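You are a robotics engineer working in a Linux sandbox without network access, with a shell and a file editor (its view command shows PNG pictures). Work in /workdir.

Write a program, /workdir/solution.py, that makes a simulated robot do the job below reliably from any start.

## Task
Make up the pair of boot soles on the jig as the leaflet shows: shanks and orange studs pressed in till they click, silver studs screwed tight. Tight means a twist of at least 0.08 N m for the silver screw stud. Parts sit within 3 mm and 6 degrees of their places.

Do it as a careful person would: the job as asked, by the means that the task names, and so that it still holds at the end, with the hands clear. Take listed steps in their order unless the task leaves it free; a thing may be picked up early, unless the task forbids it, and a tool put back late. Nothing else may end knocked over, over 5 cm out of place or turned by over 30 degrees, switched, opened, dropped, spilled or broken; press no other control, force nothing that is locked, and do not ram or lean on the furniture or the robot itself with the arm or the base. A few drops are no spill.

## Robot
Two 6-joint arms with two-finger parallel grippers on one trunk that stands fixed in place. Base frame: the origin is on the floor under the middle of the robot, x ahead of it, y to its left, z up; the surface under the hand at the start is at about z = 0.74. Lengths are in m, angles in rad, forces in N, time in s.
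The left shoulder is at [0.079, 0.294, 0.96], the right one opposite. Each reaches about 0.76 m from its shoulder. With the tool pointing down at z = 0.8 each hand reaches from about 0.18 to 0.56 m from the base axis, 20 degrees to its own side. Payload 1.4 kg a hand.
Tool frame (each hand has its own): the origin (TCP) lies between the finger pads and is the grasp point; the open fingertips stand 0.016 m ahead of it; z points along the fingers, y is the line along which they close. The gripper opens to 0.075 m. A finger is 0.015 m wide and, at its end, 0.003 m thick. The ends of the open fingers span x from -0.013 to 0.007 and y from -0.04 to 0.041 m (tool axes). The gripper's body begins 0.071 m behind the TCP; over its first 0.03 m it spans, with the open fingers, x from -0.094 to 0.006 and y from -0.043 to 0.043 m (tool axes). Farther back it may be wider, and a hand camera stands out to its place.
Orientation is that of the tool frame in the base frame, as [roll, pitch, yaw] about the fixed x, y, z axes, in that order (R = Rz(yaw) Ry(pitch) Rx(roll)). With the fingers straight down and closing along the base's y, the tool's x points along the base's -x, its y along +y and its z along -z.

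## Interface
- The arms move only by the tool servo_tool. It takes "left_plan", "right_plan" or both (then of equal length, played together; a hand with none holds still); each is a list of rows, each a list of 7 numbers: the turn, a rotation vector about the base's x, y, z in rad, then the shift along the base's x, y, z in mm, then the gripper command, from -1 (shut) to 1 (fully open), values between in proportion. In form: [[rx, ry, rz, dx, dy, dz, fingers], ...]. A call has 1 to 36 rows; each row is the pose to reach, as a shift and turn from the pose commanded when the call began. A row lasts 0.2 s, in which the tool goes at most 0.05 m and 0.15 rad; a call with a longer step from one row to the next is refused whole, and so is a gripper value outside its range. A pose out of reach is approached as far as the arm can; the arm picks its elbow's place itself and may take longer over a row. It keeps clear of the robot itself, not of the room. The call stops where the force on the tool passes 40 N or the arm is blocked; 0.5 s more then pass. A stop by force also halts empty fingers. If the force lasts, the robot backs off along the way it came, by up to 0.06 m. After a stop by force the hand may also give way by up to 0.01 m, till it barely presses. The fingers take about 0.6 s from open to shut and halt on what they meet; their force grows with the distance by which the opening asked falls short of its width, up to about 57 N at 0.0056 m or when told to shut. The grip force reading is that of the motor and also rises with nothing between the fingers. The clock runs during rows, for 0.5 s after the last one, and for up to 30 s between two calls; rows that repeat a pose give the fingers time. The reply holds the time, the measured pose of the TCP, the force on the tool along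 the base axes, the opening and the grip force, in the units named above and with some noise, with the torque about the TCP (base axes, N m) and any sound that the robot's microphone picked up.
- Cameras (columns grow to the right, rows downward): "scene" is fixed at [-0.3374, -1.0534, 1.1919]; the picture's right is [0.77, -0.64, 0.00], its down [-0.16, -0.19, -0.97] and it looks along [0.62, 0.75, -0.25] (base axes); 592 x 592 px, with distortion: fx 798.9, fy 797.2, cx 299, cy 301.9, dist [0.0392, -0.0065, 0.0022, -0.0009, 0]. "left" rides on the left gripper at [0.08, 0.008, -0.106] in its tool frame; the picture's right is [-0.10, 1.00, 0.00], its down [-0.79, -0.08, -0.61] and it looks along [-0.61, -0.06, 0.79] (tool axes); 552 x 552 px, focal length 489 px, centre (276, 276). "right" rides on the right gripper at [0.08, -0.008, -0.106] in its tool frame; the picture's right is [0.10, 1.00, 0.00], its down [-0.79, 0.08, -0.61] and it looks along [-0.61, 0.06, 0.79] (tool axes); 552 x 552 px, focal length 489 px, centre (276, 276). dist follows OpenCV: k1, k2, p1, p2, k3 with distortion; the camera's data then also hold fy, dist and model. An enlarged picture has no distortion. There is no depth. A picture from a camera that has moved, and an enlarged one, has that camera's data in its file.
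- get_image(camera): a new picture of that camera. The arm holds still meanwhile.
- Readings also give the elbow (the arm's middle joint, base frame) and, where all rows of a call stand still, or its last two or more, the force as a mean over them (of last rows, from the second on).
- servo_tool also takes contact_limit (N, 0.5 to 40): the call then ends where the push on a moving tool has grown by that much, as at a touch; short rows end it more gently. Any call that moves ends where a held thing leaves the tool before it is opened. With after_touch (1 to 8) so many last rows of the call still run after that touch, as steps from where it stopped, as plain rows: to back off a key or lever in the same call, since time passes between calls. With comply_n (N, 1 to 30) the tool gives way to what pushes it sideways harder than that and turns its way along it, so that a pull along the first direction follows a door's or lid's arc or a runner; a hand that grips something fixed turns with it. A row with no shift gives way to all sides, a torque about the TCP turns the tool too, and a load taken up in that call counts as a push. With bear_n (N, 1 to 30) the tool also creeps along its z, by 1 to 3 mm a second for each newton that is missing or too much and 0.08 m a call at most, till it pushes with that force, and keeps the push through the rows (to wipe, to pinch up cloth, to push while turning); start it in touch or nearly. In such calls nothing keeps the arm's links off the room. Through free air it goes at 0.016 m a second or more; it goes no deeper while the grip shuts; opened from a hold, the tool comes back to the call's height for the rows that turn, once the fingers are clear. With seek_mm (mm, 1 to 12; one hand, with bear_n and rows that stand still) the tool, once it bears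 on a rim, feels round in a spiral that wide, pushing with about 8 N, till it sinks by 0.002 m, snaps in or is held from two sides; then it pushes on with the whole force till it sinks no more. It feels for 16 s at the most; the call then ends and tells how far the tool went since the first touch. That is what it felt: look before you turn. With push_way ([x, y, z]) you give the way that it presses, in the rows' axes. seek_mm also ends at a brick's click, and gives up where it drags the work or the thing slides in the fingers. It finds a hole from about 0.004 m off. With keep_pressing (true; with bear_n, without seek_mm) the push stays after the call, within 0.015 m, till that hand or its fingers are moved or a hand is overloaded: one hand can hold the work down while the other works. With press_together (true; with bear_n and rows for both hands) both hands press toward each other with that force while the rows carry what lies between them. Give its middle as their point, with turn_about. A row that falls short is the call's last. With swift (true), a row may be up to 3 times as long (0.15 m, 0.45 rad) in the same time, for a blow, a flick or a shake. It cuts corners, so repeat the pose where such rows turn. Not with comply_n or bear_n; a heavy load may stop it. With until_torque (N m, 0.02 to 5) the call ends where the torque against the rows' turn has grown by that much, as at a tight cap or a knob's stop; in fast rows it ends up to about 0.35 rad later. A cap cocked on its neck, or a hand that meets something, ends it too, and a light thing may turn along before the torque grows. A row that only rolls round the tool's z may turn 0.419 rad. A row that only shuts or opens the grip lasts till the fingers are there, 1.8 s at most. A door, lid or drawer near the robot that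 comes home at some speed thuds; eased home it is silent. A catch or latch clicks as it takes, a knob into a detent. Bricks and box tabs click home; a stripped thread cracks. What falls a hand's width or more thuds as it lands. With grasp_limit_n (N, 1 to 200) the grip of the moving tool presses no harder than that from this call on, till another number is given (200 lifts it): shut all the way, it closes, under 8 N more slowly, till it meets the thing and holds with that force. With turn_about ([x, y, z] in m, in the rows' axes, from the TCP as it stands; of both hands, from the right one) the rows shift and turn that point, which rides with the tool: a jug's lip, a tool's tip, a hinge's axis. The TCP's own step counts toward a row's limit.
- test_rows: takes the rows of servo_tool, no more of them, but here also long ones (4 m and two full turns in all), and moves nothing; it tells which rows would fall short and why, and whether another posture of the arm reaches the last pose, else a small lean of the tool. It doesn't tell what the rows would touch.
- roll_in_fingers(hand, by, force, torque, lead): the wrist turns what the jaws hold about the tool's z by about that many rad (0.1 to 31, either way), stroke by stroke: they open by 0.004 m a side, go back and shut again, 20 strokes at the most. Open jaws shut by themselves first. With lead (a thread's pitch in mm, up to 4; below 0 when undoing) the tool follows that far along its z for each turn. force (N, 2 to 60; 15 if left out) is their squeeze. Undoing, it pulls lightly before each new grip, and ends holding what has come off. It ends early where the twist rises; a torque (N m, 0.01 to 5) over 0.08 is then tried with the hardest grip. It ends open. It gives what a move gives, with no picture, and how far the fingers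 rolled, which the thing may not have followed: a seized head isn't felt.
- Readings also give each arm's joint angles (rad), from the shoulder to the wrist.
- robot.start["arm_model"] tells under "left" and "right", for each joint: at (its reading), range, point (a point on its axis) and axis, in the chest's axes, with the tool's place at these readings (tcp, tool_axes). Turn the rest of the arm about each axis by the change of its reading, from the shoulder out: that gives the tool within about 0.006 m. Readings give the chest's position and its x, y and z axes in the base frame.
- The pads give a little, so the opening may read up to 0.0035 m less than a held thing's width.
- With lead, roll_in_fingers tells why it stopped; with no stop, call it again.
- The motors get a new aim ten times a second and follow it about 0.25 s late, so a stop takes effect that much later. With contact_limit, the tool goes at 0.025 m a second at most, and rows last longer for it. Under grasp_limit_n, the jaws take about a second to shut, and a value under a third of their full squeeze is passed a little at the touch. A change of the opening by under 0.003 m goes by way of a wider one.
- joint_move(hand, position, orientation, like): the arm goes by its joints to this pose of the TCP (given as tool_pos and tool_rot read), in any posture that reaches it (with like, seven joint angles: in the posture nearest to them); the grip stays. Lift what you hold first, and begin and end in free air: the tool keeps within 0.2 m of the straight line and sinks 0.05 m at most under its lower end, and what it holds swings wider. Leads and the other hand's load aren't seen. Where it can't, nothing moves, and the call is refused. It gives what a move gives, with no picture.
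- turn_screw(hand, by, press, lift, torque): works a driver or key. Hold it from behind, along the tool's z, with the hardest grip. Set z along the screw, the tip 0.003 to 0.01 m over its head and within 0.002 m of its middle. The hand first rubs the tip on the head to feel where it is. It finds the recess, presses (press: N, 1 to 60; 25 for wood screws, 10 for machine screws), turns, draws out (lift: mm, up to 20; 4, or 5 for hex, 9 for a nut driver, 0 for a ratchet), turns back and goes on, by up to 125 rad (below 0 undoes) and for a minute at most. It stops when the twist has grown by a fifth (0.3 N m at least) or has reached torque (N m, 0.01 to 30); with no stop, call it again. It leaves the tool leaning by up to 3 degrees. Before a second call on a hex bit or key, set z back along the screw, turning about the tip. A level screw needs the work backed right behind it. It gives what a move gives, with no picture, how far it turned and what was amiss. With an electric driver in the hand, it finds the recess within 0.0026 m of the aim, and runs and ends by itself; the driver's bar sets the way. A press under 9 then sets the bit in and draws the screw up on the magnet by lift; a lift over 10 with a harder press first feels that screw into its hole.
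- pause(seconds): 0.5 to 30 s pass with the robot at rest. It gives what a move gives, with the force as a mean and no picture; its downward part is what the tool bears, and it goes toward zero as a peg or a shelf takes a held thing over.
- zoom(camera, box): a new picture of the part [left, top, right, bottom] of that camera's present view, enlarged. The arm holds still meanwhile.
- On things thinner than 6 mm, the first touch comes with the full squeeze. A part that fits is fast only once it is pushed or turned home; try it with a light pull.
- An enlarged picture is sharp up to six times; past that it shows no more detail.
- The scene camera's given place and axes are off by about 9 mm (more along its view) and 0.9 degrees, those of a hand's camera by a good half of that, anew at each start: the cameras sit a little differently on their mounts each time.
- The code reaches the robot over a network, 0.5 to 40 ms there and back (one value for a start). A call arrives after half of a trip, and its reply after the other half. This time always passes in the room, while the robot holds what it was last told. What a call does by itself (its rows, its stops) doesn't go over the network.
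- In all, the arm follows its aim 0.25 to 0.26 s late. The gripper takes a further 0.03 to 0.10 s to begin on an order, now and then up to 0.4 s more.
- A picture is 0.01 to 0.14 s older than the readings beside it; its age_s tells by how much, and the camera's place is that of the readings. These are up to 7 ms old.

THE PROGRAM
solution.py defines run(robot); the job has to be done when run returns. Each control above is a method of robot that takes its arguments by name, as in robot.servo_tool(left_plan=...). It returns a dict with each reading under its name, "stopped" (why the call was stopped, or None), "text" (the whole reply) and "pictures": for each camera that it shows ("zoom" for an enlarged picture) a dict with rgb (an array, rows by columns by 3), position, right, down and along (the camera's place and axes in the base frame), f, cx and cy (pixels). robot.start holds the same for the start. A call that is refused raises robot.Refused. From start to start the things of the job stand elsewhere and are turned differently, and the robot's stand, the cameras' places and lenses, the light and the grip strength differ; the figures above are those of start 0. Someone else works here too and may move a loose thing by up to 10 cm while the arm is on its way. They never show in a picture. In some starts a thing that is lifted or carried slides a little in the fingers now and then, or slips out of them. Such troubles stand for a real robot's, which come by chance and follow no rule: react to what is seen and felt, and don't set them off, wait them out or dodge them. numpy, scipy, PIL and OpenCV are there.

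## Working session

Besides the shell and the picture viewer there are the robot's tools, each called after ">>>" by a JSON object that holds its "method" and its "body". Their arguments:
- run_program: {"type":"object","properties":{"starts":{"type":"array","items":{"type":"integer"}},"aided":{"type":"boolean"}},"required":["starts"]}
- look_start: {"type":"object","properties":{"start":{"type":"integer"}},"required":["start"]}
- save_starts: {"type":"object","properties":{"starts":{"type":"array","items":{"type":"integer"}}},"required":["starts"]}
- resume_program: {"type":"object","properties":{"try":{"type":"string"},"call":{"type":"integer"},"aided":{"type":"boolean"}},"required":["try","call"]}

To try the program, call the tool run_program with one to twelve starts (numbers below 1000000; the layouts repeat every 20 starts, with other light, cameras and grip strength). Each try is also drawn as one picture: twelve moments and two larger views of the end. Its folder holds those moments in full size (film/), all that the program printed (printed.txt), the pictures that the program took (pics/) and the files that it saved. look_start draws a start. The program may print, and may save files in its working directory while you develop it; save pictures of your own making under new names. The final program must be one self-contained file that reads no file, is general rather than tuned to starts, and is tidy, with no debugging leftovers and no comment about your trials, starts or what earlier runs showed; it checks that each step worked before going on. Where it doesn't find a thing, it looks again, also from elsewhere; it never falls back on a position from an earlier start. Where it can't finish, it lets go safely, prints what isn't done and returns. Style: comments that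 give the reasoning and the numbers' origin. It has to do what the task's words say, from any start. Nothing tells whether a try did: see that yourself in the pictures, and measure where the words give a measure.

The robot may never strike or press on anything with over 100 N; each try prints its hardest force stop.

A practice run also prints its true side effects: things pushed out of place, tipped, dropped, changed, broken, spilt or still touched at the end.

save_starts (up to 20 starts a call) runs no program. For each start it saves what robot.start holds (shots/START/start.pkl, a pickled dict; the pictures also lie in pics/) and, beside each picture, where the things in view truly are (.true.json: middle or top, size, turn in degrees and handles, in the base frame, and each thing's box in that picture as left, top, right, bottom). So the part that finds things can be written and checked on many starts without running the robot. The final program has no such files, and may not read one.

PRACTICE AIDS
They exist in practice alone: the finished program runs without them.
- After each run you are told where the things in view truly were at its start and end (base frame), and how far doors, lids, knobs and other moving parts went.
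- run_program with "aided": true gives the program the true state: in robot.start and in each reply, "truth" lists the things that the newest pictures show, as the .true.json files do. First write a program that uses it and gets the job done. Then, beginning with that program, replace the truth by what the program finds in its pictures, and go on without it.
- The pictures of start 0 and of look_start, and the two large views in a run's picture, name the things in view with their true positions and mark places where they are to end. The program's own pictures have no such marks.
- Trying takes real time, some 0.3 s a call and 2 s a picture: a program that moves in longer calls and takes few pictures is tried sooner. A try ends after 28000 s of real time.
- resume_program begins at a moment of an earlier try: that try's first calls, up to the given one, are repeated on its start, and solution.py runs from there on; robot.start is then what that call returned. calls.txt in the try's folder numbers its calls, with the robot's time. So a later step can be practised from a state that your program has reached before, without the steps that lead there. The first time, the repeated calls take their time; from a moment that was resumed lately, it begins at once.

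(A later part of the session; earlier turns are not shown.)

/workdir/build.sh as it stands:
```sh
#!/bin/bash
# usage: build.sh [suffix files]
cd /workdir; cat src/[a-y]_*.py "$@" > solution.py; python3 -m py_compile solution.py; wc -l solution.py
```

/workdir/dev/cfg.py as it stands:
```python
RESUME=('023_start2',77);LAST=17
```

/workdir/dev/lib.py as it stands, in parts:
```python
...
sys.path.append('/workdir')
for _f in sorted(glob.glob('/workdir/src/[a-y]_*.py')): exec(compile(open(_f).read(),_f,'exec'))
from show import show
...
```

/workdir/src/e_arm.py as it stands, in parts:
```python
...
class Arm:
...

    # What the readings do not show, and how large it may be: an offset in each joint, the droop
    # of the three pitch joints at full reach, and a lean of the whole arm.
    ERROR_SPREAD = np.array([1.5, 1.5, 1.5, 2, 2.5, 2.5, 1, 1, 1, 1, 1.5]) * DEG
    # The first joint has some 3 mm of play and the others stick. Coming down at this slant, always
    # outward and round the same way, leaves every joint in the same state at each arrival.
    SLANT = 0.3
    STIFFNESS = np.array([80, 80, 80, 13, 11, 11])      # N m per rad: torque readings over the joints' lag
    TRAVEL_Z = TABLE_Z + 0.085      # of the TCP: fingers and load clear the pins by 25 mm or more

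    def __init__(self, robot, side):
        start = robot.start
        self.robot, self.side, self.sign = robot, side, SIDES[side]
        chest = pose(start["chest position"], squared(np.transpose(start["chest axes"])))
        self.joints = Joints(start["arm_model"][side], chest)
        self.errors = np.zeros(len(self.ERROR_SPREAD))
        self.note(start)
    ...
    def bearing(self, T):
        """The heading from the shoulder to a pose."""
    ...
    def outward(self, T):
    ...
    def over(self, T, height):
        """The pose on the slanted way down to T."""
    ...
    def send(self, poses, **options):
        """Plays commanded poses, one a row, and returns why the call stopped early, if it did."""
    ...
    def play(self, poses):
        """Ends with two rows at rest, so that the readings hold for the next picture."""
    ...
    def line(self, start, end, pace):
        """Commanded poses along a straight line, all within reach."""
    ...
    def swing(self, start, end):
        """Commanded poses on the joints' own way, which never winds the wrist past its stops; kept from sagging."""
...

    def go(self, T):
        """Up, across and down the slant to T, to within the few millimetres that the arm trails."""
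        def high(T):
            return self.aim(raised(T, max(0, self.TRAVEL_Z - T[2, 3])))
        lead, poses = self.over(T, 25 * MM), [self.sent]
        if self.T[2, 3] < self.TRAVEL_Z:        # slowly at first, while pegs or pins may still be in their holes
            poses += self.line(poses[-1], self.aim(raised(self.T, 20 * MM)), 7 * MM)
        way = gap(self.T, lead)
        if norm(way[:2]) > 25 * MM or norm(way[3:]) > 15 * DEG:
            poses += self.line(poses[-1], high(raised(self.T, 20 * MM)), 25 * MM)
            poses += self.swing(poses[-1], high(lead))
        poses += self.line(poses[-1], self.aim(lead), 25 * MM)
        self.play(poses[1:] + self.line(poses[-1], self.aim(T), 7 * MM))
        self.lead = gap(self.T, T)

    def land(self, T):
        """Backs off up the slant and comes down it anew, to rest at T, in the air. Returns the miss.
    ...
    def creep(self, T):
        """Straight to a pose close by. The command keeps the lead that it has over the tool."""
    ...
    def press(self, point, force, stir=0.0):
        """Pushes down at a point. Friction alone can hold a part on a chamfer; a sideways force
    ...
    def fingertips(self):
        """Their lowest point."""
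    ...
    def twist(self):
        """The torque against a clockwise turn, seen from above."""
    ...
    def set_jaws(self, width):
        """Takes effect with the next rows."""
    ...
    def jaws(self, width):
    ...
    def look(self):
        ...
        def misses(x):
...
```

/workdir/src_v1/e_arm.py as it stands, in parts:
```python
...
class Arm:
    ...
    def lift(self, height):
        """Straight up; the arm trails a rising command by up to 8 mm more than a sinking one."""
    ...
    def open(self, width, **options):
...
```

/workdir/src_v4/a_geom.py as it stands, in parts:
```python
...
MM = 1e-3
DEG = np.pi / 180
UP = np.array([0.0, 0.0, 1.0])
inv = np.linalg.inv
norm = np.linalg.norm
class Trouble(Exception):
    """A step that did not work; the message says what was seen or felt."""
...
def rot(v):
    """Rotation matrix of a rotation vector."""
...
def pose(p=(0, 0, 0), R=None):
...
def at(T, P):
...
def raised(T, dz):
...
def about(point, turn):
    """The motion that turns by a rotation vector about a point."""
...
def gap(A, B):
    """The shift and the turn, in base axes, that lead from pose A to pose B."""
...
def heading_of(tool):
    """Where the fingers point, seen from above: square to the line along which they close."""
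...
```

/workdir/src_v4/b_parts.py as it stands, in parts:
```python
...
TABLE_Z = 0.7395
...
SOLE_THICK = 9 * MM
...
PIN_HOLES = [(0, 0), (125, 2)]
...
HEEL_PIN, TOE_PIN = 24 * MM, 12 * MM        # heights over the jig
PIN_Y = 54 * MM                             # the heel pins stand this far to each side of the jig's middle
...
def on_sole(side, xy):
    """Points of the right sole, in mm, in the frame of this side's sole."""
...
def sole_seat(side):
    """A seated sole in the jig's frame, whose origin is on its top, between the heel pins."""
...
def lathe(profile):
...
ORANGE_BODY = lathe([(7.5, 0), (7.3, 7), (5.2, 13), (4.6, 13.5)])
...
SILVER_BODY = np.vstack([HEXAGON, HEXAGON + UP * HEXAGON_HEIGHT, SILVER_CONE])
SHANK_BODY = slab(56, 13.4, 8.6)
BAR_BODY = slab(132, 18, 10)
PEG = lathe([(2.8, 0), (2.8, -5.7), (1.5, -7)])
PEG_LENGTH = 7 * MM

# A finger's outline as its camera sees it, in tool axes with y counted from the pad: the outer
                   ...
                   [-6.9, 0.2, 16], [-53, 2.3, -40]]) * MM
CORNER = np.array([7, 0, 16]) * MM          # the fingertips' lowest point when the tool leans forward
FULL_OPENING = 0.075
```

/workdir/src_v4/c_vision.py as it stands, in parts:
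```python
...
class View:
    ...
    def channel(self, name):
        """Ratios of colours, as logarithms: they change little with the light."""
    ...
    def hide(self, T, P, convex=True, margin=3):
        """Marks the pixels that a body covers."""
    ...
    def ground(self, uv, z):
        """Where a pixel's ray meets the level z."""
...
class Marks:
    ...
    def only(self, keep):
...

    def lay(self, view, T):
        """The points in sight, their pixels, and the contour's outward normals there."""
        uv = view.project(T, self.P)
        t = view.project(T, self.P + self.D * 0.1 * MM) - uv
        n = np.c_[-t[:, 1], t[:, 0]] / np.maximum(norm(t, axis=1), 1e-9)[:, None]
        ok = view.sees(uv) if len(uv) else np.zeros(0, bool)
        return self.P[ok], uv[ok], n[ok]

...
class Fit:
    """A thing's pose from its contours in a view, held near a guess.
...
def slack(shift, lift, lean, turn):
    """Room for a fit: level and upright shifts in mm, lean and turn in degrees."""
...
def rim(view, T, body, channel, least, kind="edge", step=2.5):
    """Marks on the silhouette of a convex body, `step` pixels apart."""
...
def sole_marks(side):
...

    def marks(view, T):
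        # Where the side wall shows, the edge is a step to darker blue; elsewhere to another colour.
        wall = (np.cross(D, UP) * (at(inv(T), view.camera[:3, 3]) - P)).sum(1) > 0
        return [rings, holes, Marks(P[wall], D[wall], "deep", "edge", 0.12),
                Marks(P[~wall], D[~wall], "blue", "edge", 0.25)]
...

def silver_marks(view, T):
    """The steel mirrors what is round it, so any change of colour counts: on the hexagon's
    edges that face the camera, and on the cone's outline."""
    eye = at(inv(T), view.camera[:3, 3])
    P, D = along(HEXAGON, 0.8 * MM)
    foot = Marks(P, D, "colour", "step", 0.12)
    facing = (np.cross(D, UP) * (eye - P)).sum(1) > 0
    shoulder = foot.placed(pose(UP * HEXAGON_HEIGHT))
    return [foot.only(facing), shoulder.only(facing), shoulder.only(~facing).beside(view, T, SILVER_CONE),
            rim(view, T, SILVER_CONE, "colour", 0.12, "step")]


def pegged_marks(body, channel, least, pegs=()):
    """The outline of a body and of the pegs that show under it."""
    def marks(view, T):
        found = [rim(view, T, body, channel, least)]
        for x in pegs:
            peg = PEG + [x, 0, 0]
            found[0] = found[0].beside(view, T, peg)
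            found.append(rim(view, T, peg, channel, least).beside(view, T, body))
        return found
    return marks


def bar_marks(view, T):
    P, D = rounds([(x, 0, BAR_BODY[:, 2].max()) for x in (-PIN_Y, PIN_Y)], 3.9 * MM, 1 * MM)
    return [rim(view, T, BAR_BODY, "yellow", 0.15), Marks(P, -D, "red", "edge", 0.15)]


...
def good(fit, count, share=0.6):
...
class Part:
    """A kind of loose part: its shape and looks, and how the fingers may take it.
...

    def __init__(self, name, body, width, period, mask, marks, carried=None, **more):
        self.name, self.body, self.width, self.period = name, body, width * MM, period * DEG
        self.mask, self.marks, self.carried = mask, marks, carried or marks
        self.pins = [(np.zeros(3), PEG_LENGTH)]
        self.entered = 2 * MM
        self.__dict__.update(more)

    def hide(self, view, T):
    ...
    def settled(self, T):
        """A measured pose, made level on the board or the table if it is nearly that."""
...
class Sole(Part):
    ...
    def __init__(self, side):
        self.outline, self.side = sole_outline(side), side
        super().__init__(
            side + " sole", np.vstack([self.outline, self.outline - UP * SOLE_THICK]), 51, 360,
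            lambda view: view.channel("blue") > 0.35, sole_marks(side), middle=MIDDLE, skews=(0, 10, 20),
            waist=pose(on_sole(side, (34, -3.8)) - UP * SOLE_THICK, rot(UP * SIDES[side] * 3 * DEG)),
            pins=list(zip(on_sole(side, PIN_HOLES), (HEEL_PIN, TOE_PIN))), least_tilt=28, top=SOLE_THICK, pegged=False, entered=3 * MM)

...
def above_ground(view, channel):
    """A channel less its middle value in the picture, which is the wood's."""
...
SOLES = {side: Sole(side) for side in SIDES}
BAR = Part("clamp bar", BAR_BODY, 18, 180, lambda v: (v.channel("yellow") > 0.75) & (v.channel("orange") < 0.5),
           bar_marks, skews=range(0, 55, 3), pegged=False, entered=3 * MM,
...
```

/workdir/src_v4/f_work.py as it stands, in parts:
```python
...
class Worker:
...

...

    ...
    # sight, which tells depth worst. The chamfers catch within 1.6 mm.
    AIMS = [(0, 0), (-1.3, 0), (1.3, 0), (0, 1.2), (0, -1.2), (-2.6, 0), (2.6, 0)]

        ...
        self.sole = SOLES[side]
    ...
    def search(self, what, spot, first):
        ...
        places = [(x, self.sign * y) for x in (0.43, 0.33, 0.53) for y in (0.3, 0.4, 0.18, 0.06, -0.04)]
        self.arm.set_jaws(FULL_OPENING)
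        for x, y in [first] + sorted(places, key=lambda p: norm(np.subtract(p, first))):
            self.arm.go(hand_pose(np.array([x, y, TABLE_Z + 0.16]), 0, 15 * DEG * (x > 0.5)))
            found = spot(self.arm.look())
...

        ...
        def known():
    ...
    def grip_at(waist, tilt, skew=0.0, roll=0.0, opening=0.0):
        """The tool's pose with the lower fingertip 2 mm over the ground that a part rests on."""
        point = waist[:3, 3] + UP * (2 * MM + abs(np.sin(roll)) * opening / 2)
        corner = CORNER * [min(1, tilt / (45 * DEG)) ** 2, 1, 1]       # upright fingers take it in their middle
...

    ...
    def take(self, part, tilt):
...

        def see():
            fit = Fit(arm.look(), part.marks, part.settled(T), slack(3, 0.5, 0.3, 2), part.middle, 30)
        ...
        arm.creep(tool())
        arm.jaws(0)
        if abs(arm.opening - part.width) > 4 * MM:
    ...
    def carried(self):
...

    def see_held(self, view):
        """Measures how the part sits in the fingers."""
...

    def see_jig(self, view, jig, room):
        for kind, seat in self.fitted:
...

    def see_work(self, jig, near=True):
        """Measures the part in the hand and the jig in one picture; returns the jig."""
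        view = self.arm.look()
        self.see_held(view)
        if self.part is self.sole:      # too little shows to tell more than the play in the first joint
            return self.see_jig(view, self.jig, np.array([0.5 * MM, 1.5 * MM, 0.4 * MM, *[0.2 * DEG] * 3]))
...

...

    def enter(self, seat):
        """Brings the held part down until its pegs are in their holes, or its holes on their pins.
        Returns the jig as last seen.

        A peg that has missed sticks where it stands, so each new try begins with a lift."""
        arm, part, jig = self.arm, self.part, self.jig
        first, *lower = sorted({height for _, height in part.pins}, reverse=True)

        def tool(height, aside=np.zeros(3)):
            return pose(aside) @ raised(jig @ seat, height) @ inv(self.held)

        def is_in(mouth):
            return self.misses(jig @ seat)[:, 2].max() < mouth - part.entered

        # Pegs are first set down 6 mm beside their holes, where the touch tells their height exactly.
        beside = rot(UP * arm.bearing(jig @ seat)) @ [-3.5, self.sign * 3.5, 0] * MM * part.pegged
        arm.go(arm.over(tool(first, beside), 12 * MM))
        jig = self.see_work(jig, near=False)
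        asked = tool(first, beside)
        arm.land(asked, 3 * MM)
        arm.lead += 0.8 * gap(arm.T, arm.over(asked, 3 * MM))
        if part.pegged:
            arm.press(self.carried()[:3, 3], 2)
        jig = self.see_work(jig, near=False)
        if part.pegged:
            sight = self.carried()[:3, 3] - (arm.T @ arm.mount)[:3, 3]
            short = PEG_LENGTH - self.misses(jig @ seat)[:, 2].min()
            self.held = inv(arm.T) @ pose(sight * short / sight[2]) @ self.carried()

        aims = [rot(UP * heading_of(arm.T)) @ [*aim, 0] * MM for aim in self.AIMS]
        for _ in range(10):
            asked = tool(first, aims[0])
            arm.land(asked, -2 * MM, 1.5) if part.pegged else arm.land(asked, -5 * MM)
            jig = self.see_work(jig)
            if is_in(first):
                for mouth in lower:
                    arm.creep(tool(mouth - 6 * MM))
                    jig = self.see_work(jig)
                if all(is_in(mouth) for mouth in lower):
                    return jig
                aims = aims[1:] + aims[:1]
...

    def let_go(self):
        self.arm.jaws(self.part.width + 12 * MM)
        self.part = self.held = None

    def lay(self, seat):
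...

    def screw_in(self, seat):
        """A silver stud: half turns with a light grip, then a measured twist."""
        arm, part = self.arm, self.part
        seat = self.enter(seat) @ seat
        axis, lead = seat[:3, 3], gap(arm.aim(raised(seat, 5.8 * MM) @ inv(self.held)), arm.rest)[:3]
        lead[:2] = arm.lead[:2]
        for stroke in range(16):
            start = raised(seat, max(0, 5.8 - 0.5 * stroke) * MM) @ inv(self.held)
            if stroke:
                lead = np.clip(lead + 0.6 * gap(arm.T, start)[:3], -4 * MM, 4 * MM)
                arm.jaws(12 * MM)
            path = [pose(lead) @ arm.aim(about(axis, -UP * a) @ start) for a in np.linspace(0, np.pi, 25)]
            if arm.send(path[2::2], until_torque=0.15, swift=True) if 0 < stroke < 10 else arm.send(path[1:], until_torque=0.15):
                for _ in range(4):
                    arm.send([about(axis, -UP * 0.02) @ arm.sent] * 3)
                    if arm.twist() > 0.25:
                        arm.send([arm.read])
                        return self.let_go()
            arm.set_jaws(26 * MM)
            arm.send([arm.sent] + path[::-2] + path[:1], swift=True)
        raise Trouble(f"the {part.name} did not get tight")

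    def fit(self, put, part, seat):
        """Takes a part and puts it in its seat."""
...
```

```bash
cd /workdir; python3 - <<'E'
def sub(f,a,b):
    s=open(f).read(); assert s.count(a)==1,(f,a,s.count(a)); open(f,'w').write(s.replace(a,b))
def cut(f,a,b,new):
    s=open(f).read();i=s.index(a);j=s.index(b,i);open(f,'w').write(s[:i]+new+s[j:])
f='src/b_parts.py'
sub(f,'''PEG = lathe([(2.8, 0), (2.8, -5.7), (1.5, -7)])
PEG_LENGTH = 7 * MM
''','''PEG_LENGTH, ORANGE_PEG_LENGTH = 7 * MM, 6.5 * MM
''')
sub(f,'CORNER = np.array([7, 0, 16]) * MM          #','CORNER = np.array([8.2, 0, 16.5]) * MM      #')
f='src/c_vision.py'
cut(f,'def pegged_marks','def bar_marks','''def pegged_marks(body, channel, least, pegs):
    """The outline of a body and, as far as they show over the level `floor`, of its pegs."""
    def marks(view, T, floor=np.inf):
        found = [rim(view, T, body, channel, least)]
        for place, length in pegs:
            peg = lathe([(2.8, 0), (2.8, 1.3 - length / MM), (1.5, -length / MM)]) + place
            found[0] = found[0].beside(view, T, peg)
            side = rim(view, T, peg, channel, least).beside(view, T, body)
            found.append(side.only(at(T, side.P)[:, 2] > floor))
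        return found
    return marks


''')
sub(f,'''    def __init__(self, name, body, width, period, mask, marks, carried=None, **more):
        self.name, self.body, self.width, self.period = name, body, width * MM, period * DEG
        self.mask, self.marks, self.carried = mask, marks, carried or marks
        self.pins = [(np.zeros(3), PEG_LENGTH)]
        self.entered = 2 * MM
''','''    def __init__(self, name, body, width, period, pins, mask, marks, **more):
        self.name, self.body, self.width, self.period = name, body, width * MM, period * DEG
        self.pins, self.mask, self.marks = pins, mask, marks
        self.entered = 2.5 * MM
''')
sub(f,'''51, 360,
            lambda view''','''51, 360,
            list(zip(on_sole(side, PIN_HOLES), (HEEL_PIN, TOE_PIN))), lambda view''')
sub(f,'''            pins=list(zip(on_sole(side, PIN_HOLES), (HEEL_PIN, TOE_PIN))), least_tilt=28''','''            least_tilt=28''')
s=open(f).read();i=s.index('BAR = Part(')
s=s[:i]+'''BAR = Part("clamp bar", BAR_BODY, 18, 180, [(np.array([x, 0, 0]), HEEL_PIN - SOLE_THICK) for x in (-PIN_Y, PIN_Y)],
           lambda v: (v.channel("yellow") > 0.75) & (v.channel("orange") < 0.5), bar_marks,
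           skews=range(0, 55, 3), pegged=False, entered=3 * MM)
SHANK_PEGS = [(np.array([x * MM, 0, 0]), PEG_LENGTH) for x in (-20, 20)]
SHANK = Part("shank", SHANK_BODY, 13.4, 180, SHANK_PEGS, lambda v: above_ground(v, "dark") > 0.7,
             pegged_marks(SHANK_BODY, "dark", 0.2, SHANK_PEGS), rolls=range(0, 18, 2))
ORANGE_PEG = [(np.zeros(3), ORANGE_PEG_LENGTH)]
ORANGE = Part("orange stud", ORANGE_BODY, 15, 6, ORANGE_PEG, lambda v: v.channel("orange") > 0.55,
              pegged_marks(ORANGE_BODY, "orange", 0.12, ORANGE_PEG))
# The TCP lies 44 mm beside the wrist's axis and 185 mm below its middle. Leaning by 13 degrees
# puts the wrist right over the stud, so that it does the screwing nearly alone.
SILVER = Part("silver stud", SILVER_BODY, 15, 60, [(np.zeros(3), PEG_LENGTH)],
              lambda v: (above_ground(v, "grey") > 0.07) & (above_ground(v, "dark") < 0.9), silver_marks,
              least_tilt=13, entered=0.6 * MM, sure=0.6)
'''
open(f,'w').write(s)
sub(f,'def silver_marks(view, T):','def silver_marks(view, T, floor=None):')
sub(f,'def bar_marks(view, T):','def bar_marks(view, T, floor=None):')
sub(f,'''    def marks(view, T):
        # Where the side wall''','''    def marks(view, T, floor=None):
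        # Where the side wall''')

f='src/f_work.py'
sub(f,'AIMS = [(0, 0), (-1.3, 0), (1.3, 0), (0, 1.2), (0, -1.2), (-2.6, 0), (2.6, 0)]','AIMS = [(0, 0), (1.6, 0), (-1.6, 0), (3.2, 0), (-3.2, 0), (0, 1.3), (0, -1.3)]')
sub(f,'''fingertip 2 mm over the ground that a part rests on."""
        point = waist[:3, 3] + UP * (2 * MM +''','''fingertip 1.6 mm over the ground that a part rests on."""
        point = waist[:3, 3] + UP * (1.6 * MM +''')
cut(f,'        def see():','        arm.jaws(0)','''        def see(guess, room):
            fit = Fit(arm.look(), part.marks, guess, room, part.middle, 30)
            if not good(fit, 30, 0.5) or norm(gap(first, fit.T)[:3]) > 12 * MM:
                self.loose = []
                raise Trouble(f"the {part.name} is no longer where it was seen")
            return fit.T
        arm.set_jaws(opening)
        arm.go(arm.over(tool(), 22 * MM))
        T = see(part.settled(T), slack(2, 1.2, 0.3, 2))
        arm.land(raised(tool(), 1.5 * MM))
        if part is self.sole:
            T = see(T, slack(2, 1, 0.3, 2))
        else:
            # The camera sees a small part at a grazing angle, so its distance hangs on the height
            # of the ground. A light touch with the fingertips tells that height.
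            arm.press(arm.fingertips(), 2)
            T = see(raised(T, arm.fingertips()[2] - T[2, 3]), slack(3, 0.2, 0.3, 2))
        for _ in range(4):
            x, y, z = arm.land(tool())
            if np.hypot(x, y) < 1.3 * MM and abs(z) < 1 * MM:
                break
''')
cut(f,'    def see_held(self','    def see_jig(','''    def see_held(self, view, floor):
        """Measures how the part sits in the fingers; what is below `floor` is in a hole."""
        arm, part, guess = self.arm, self.part, self.carried()
        if arm.opening < part.width - 4 * MM:
            raise Trouble(f"the {part.name} slipped out of the fingers")

        def measure(T, freedom, search):
            # Between the pads it can slide and pitch, but hardly anything else.
            room = np.array([1.2 * MM, 0.6 * MM, 1.2 * MM, 2 * DEG, 1.5 * DEG, 1.5 * DEG]) * freedom
            return Fit(view, lambda *seen: part.marks(*seen, floor), T, room, part.waist[:3, 3], search)
        fit = measure(guess, 1, 4)
        for search in (16, 32, 56):
            if not good(fit, 20, part.sure):        # it may have slid; a new place must fit clearly better
                slid = measure(measure(guess, 4, search).T, 3, 4)
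                fit = slid if slid.count > 1.25 * fit.count else fit
        if not good(fit, 20, 0.45):
            raise Trouble(f"the {part.name} does not show in the fingers as it should")
        # A small part's size tells its distance poorly: that is kept from the grip, and later felt.
        sight = fit.T[:3, 3] - view.camera[:3, 3]
        farther = norm(guess[:3, 3] - view.camera[:3, 3]) / norm(sight) - 1
        self.held = inv(arm.T) @ pose(sight * farther * (part is not self.sole)) @ fit.T
        part.hide(view, fit.T)

''')
sub(f,'        self.see_held(view)\n','        self.see_held(view, (jig @ sole_seat(self.side))[2, 3])\n')
cut(f,'    def enter(self','    def lay(','''    def enter(self, seat):
        """Brings the held part down until its pegs are in their holes, or its holes on their pins.
        Returns the jig as last seen.

        A peg that has missed sticks where it stands, so each new try begins with a lift."""
        arm, part, jig = self.arm, self.part, self.jig
        (lead, first), *rest = part.pins
        later = [(point, height) for point, height in rest if height < first]
        lead = lead if later else np.mean([point for point, _ in part.pins], 0)

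        def tool(height, aside=np.zeros(3)):
            return pose(aside) @ raised(jig @ seat, height) @ inv(self.held)

        def hover(aside):
            """2 mm up. The press that follows draws the hand inward by a third of that."""
            return tool(first + 2 * MM, aside + arm.outward(jig @ seat) * 0.7 * MM)

        def is_in(mouth, jig):
            return self.misses(jig @ seat)[:, 2].max() < mouth - part.entered

        beside = rot(UP * arm.bearing(jig @ seat)) @ [-1, self.sign, 0] * (3.6 if part.pegged else 5.3) * MM
        arm.go(arm.over(hover(beside * (part is not self.sole)), 10 * MM))
        jig = self.see_work(jig, near=False)
        if part is not self.sole:
            # It is first set down beside its place, where its height is known. Along the line of
            # sight, that gives its distance (to 0.25 mm in height, against 1.2 mm from the grip).
            arm.land(hover(beside))
            arm.press(at(self.carried(), lead), 2)
            jig = self.see_work(jig, near=False)
            sight = self.carried()[:3, 3] - (arm.T @ arm.mount)[:3, 3]
            sight /= norm(sight)
            short = first - self.misses(jig @ seat)[:, 2].min()
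            self.held = inv(arm.T) @ pose(sight * short * sight[2] / (sight[2] ** 2 + (0.25 / 1.2) ** 2)) @ self.carried()

        for aim in self.AIMS:
            aside = rot(UP * heading_of(arm.T)) @ [*aim, 0] * MM
            for _ in range(4):
                arm.land(hover(aside))
                jig = self.see_work(jig)
                if norm(gap(arm.T, hover(aside))[:2]) < 0.8 * MM:
                    break
            arm.press(at(self.carried(), lead), 2, stir=1.5)
            if not is_in(first, self.see_work(jig)):
                continue
            for point, mouth in later:      # gently: pushed so far from the grip, a sole pivots in the fingers
                arm.creep(tool(mouth - 5 * MM))
                arm.press(at(self.carried(), point), 0, stir=1)
            if all(is_in(mouth, self.see_work(jig)) for _, mouth in later):
                return jig
        raise Trouble(f"the {part.name} did not find its place")

    def let_go(self):
        arm = self.arm
        arm.jaws(self.part.width + 12 * MM)
        self.part = self.held = None
        arm.lift()

''')
cut(f,'    def screw_in(','    def fit(','''    def screw_in(self, seat):
        """A silver stud: half turns with a light grip, then a measured twist."""
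        arm, part = self.arm, self.part
        seat = self.enter(seat) @ seat
        axis, lead = seat[:3, 3], gap(arm.aim(raised(seat, 5.8 * MM) @ inv(self.held)), arm.sent)[:3]
        for stroke in range(16):
            start = raised(seat, max(0, 5.8 - 0.5 * stroke) * MM) @ inv(self.held)
            if stroke:
                lead = np.clip(lead + 0.6 * gap(arm.T, start)[:3], -4 * MM, 4 * MM)
                arm.jaws(12 * MM)
            path = [pose(lead) @ arm.aim(about(axis, -UP * a) @ start) for a in np.linspace(0, np.pi, 25)]
            if arm.send(path[3::3], until_torque=0.15, swift=True) if 0 < stroke < 10 else arm.send(path[1:], until_torque=0.15):
                for _ in range(4):
                    arm.send([about(axis, -UP * 0.02) @ arm.sent] * 3)
                    if arm.twist() > 0.25:
                        arm.send([arm.read])
                        return self.let_go()
            arm.set_jaws(26 * MM)
            arm.send([arm.sent] + path[::-3] + path[:1], swift=True)
        raise Trouble(f"the {part.name} did not get tight")

''')
f='src/e_arm.py'
sub(f,'''    def go(self, T):''','''    def lift(self):
        """Slowly, while pegs or pins may still be in their holes or the fingers round a part."""
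        if self.T[2, 3] < self.CLEAR_Z:
            self.play(self.line(self.sent, self.aim(raised(self.T, self.CLEAR_Z + 8 * MM - self.T[2, 3])), 7 * MM))

    def go(self, T):''')
sub(f,'''    TRAVEL_Z =''','''    CLEAR_Z = TABLE_Z + 0.06        # of the TCP: the fingertips are above every part
    TRAVEL_Z =''')
E
sed -n '/def go/,/def land/p' src/e_arm.py
```

```text
    def go(self, T):
        """Up, across and down the slant to T, to within the few millimetres that the arm trails."""
        def high(T):
            return self.aim(raised(T, max(0, self.TRAVEL_Z - T[2, 3])))
        lead, poses = self.over(T, 25 * MM), [self.sent]
        if self.T[2, 3] < self.TRAVEL_Z:        # slowly at first, while pegs or pins may still be in their holes
            poses += self.line(poses[-1], self.aim(raised(self.T, 20 * MM)), 7 * MM)
        way = gap(self.T, lead)
        if norm(way[:2]) > 25 * MM or norm(way[3:]) > 15 * DEG:
            poses += self.line(poses[-1], high(raised(self.T, 20 * MM)), 25 * MM)
            poses += self.swing(poses[-1], high(lead))
        poses += self.line(poses[-1], self.aim(lead), 25 * MM)
        self.play(poses[1:] + self.line(poses[-1], self.aim(T), 7 * MM))
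        self.lead = gap(self.T, T)

    def land(self, T):
```

```bash
cd /workdir; cat > dev/ed.py <<'E'
def sub(f,a,b):
    s=open(f).read(); assert s.count(a)==1,(f,a,s.count(a)); open(f,'w').write(s.replace(a,b))
def cut(f,a,b,new):
    s=open(f).read();i=s.index(a);j=s.index(b,i) if b else len(s);open(f,'w').write(s[:i]+new+s[j:])
A,B,C,D,E,F=['/workdir/src/'+n+'.py' for n in('a_geom','b_parts','c_vision','d_joints','e_arm','f_work')]
E
python3 - <<'E'
exec(open('/workdir/dev/ed.py').read())
cut(E,'    def lift(self','    def land(self','''    def go(self, T, opening=None):
        """Up, across and down the slant to T, to within the few millimetres that the arm trails."""
        def high(T):
            return self.aim(raised(T, max(0, self.TRAVEL_Z - T[2, 3])))
        lead, top, poses = self.over(T, 25 * MM), self.T, [self.sent]
        if top[2, 3] < self.TRAVEL_Z:       # slowly at first, while pegs or pins may still be in their holes
            top = raised(top, 22 * MM)
            poses += self.line(poses[-1], self.aim(top), 7 * MM)
        if opening is not None:             # only now, with the fingers clear of what they have let go
            self.send(poses[1:])
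            self.set_jaws(opening)
            poses = [self.sent]
        way = gap(top, lead)
        if norm(way[:2]) > 25 * MM or norm(way[3:]) > 15 * DEG:
            poses += self.line(poses[-1], high(top), 25 * MM)
            poses += self.swing(poses[-1], high(lead))
        poses += self.line(poses[-1], self.aim(lead), 25 * MM)
        self.play(poses[1:] + self.line(poses[-1], self.aim(T), 7 * MM))
        self.lead = gap(self.T, T)

''')
sub(E,'''    CLEAR_Z = TABLE_Z + 0.06        # of the TCP: the fingertips are above every part
''','')
sub(F,'''        arm = self.arm
        arm.jaws(self.part.width + 12 * MM)
        self.part = self.held = None
        arm.lift()
''','''        self.arm.jaws(self.part.width + 12 * MM)
        self.part = self.held = None
''')
sub(F,'''        arm.set_jaws(opening)
        arm.go(arm.over(tool(), 22 * MM))
''','''        arm.go(arm.over(tool(), 22 * MM), opening)
''')
sub(F,'''        self.arm.set_jaws(FULL_OPENING)
''','')
sub(F,'15 * DEG * (x > 0.5)))','15 * DEG * (x > 0.5)), FULL_OPENING)')
sub(F,'''        axis, lead = seat[:3, 3], gap(arm.aim(raised(seat, 5.8 * MM) @ inv(self.held)), arm.sent)[:3]
''','''        axis, lead = seat[:3, 3], arm.lead[:3] + gap(arm.rest, arm.sent)[:3] / 3
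''')
sub(F,'''            arm.set_jaws(26 * MM)
''','''            if not stroke:
                arm.rest, height = arm.sent, arm.T[2, 3]
                arm.press(axis, -3)
                if arm.T[2, 3] > height + 3 * MM:
                    raise Trouble(f"the thread of the {part.name} did not take")
                arm.press(axis, 0)
            arm.set_jaws(26 * MM)
''')
E
echo "RESUME=None;LAST=14" > dev/cfg.py; ./build.sh dev/harness.py dev/cfg.py dev/full.py
```

```text
1386 solution.py
```

>>> {"method": "run_program", "body": {"starts": [1,7]}}

```text
start 1: the program crashed; ended at 361 s after 218 calls; force stops 0; side effects: sole bar is still touched; picture: runs/025_start1/film.png
truly, at the start (base frame, m): left boot sole middle [0.567, 0.364, 0.757], turned -86.0 degrees; right boot sole middle [0.543, -0.435, 0.757], turned -88.0 degrees; yellow clamp bar middle [0.643, -0.317, 0.758], turned -90.0 degrees; black shank middle [0.62, 0.24, 0.754], turned 6.0 degrees; orange stud middle [0.527, 0.206, 0.756], turned -84.0 degrees; orange stud middle [0.523, 0.256, 0.756], turned -84.0 degrees; orange stud middle [0.572, 0.211, 0.756], turned -84.0 degrees; orange stud middle [0.567, 0.26, 0.756], turned -84.0 degrees; silver screw stud middle [0.483, 0.202, 0.757], turned -84.0 degrees; silver screw stud middle [0.478, 0.251, 0.757], turned -84.0 degrees; black shank middle [0.583, -0.307, 0.754], turned 0.0 degrees; orange stud middle [0.488, -0.282, 0.756], turned -90.0 degrees; orange stud middle [0.488, -0.332, 0.756], turned -90.0 degrees; orange stud middle [0.533, -0.282, 0.756], turned -90.0 degrees; orange stud middle [0.533, -0.332, 0.756], turned -90.0 degrees; silver screw stud middle [0.443, -0.282, 0.757], turned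 -90.0 degrees
truly, at the end (base frame, m): left boot sole middle [0.567, 0.068, 0.756], turned -90.0 degrees; right boot sole middle [0.567, -0.039, 0.756], turned -90.0 degrees; yellow clamp bar middle [0.515, 0.027, 0.781], turned 90.0 degrees; black shank middle [0.62, 0.24, 0.754], turned 6.0 degrees; orange stud middle [0.527, 0.206, 0.756], turned -84.0 degrees; orange stud middle [0.523, 0.256, 0.756], turned -84.0 degrees; orange stud middle [0.572, 0.211, 0.756], turned -84.0 degrees; orange stud middle [0.567, 0.26, 0.756], turned -84.0 degrees; silver screw stud middle [0.483, 0.202, 0.757], turned -84.0 degrees; silver screw stud middle [0.478, 0.251, 0.757], turned -84.0 degrees; black shank middle [0.583, -0.307, 0.754], turned 0.0 degrees; orange stud middle [0.488, -0.282, 0.756], turned -90.0 degrees; orange stud middle [0.488, -0.332, 0.756], turned -90.0 degrees; orange stud middle [0.533, -0.282, 0.756], turned -90.0 degrees; orange stud middle [0.533, -0.332, 0.756], turned -90.0 degrees; silver screw stud middle [0.443, -0.282, 0.757], turned -90.0 degrees
Trying again: the clamp bar does not show in the fingers as it should.
Trying again: the clamp bar does not show in the fingers as it should.
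Trying again: the clamp bar does not show in the fingers as it should.
Traceback (most recent call last):
  File "solution.py", line 1385, in run
    use(s).fit(do,part,seat);checkpoint(part.name,W)
    ~~~~~~~~~~^^^^^^^^^^^^^^
  File "solution.py", line 1247, in fit
    persist(once)
    ~~~~~~~^^^^^^
  File "solution.py", line 888, in persist
    return step()
  File "solution.py", line 1246, in once
    put(seat)
    ~~~^^^^^^
  File "solution.py", line 1189, in lay
    arm, jig = self.arm, self.enter(seat)
                         ~~~~~~~~~~^^^^^^
  File "solution.py", line 1181, in enter
    raise Trouble(f"the {part.name} did not find its place")
<run_path>.Trouble: the clamp bar did not find its place

start 7: the program crashed; ended at 543 s after 345 calls; force stops 0; side effects: sole bar is still touched; picture: runs/025_start7/film.png
truly, at the start (base frame, m): left boot sole middle [0.567, 0.343, 0.757], turned -92.0 degrees; right boot sole middle [0.557, -0.429, 0.757], turned -82.0 degrees; yellow clamp bar middle [0.644, -0.301, 0.758], turned -84.0 degrees; black shank middle [0.607, 0.215, 0.754], turned 0.0 degrees; orange stud middle [0.512, 0.19, 0.756], turned -90.0 degrees; orange stud middle [0.512, 0.24, 0.756], turned -90.0 degrees; orange stud middle [0.557, 0.19, 0.756], turned -90.0 degrees; orange stud middle [0.557, 0.24, 0.756], turned -90.0 degrees; silver screw stud middle [0.467, 0.19, 0.757], turned -90.0 degrees; silver screw stud middle [0.467, 0.24, 0.757], turned -90.0 degrees; black shank middle [0.584, -0.297, 0.754], turned 6.0 degrees; orange stud middle [0.486, -0.282, 0.756], turned -84.0 degrees; orange stud middle [0.492, -0.332, 0.756], turned -84.0 degrees; orange stud middle [0.531, -0.278, 0.756],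 turned -84.0 degrees; orange stud middle [0.536, -0.327, 0.756], turned -84.0 degrees; silver screw stud middle [0.442, -0.287, 0.757], turned -84.0 degrees
truly, at the end (base frame, m): left boot sole middle [0.567, 0.069, 0.756], turned -90.0 degrees; right boot sole middle [0.567, -0.039, 0.756], turned -90.0 degrees; yellow clamp bar middle [0.516, 0.037, 0.781], turned 91.0 degrees; black shank middle [0.607, 0.215, 0.754], turned 0.0 degrees; orange stud middle [0.512, 0.19, 0.756], turned -90.0 degrees; orange stud middle [0.512, 0.24, 0.756], turned -90.0 degrees; orange stud middle [0.557, 0.19, 0.756], turned -90.0 degrees; orange stud middle [0.557, 0.24, 0.756], turned -90.0 degrees; silver screw stud middle [0.467, 0.19, 0.757], turned -90.0 degrees; silver screw stud middle [0.467, 0.24, 0.757], turned -90.0 degrees; black shank middle [0.584, -0.297, 0.754], turned 6.0 degrees; orange stud middle [0.486, -0.282, 0.756], turned -84.0 degrees; orange stud middle [0.492, -0.332, 0.756], turned -84.0 degrees; orange stud middle [0.531, -0.278, 0.756], turned -84.0 degrees; orange stud middle [0.537, -0.327, 0.756], turned -84.0 degrees; silver screw stud middle [0.442, -0.287, 0.757], turned -84.0 degrees
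Trying again: the clamp bar did not find its place.
Trying again: the clamp bar sticks on its pins.
Trying again: the clamp bar did not find its place.
Traceback (most recent call last):
  File "solution.py", line 1385, in run
    use(s).fit(do,part,seat);checkpoint(part.name,W)
    ~~~~~~~~~~^^^^^^^^^^^^^^
  File "solution.py", line 1247, in fit
    persist(once)
    ~~~~~~~^^^^^^
  File "solution.py", line 888, in persist
    return step()
  File "solution.py", line 1246, in once
    put(seat)
    ~~~^^^^^^
  File "solution.py", line 1189, in lay
    arm, jig = self.arm, self.enter(seat)
                         ~~~~~~~~~~^^^^^^
  File "solution.py", line 1181, in enter
    raise Trouble(f"the {part.name} did not find its place")
<run_path>.Trouble: the clamp bar did not find its place
```

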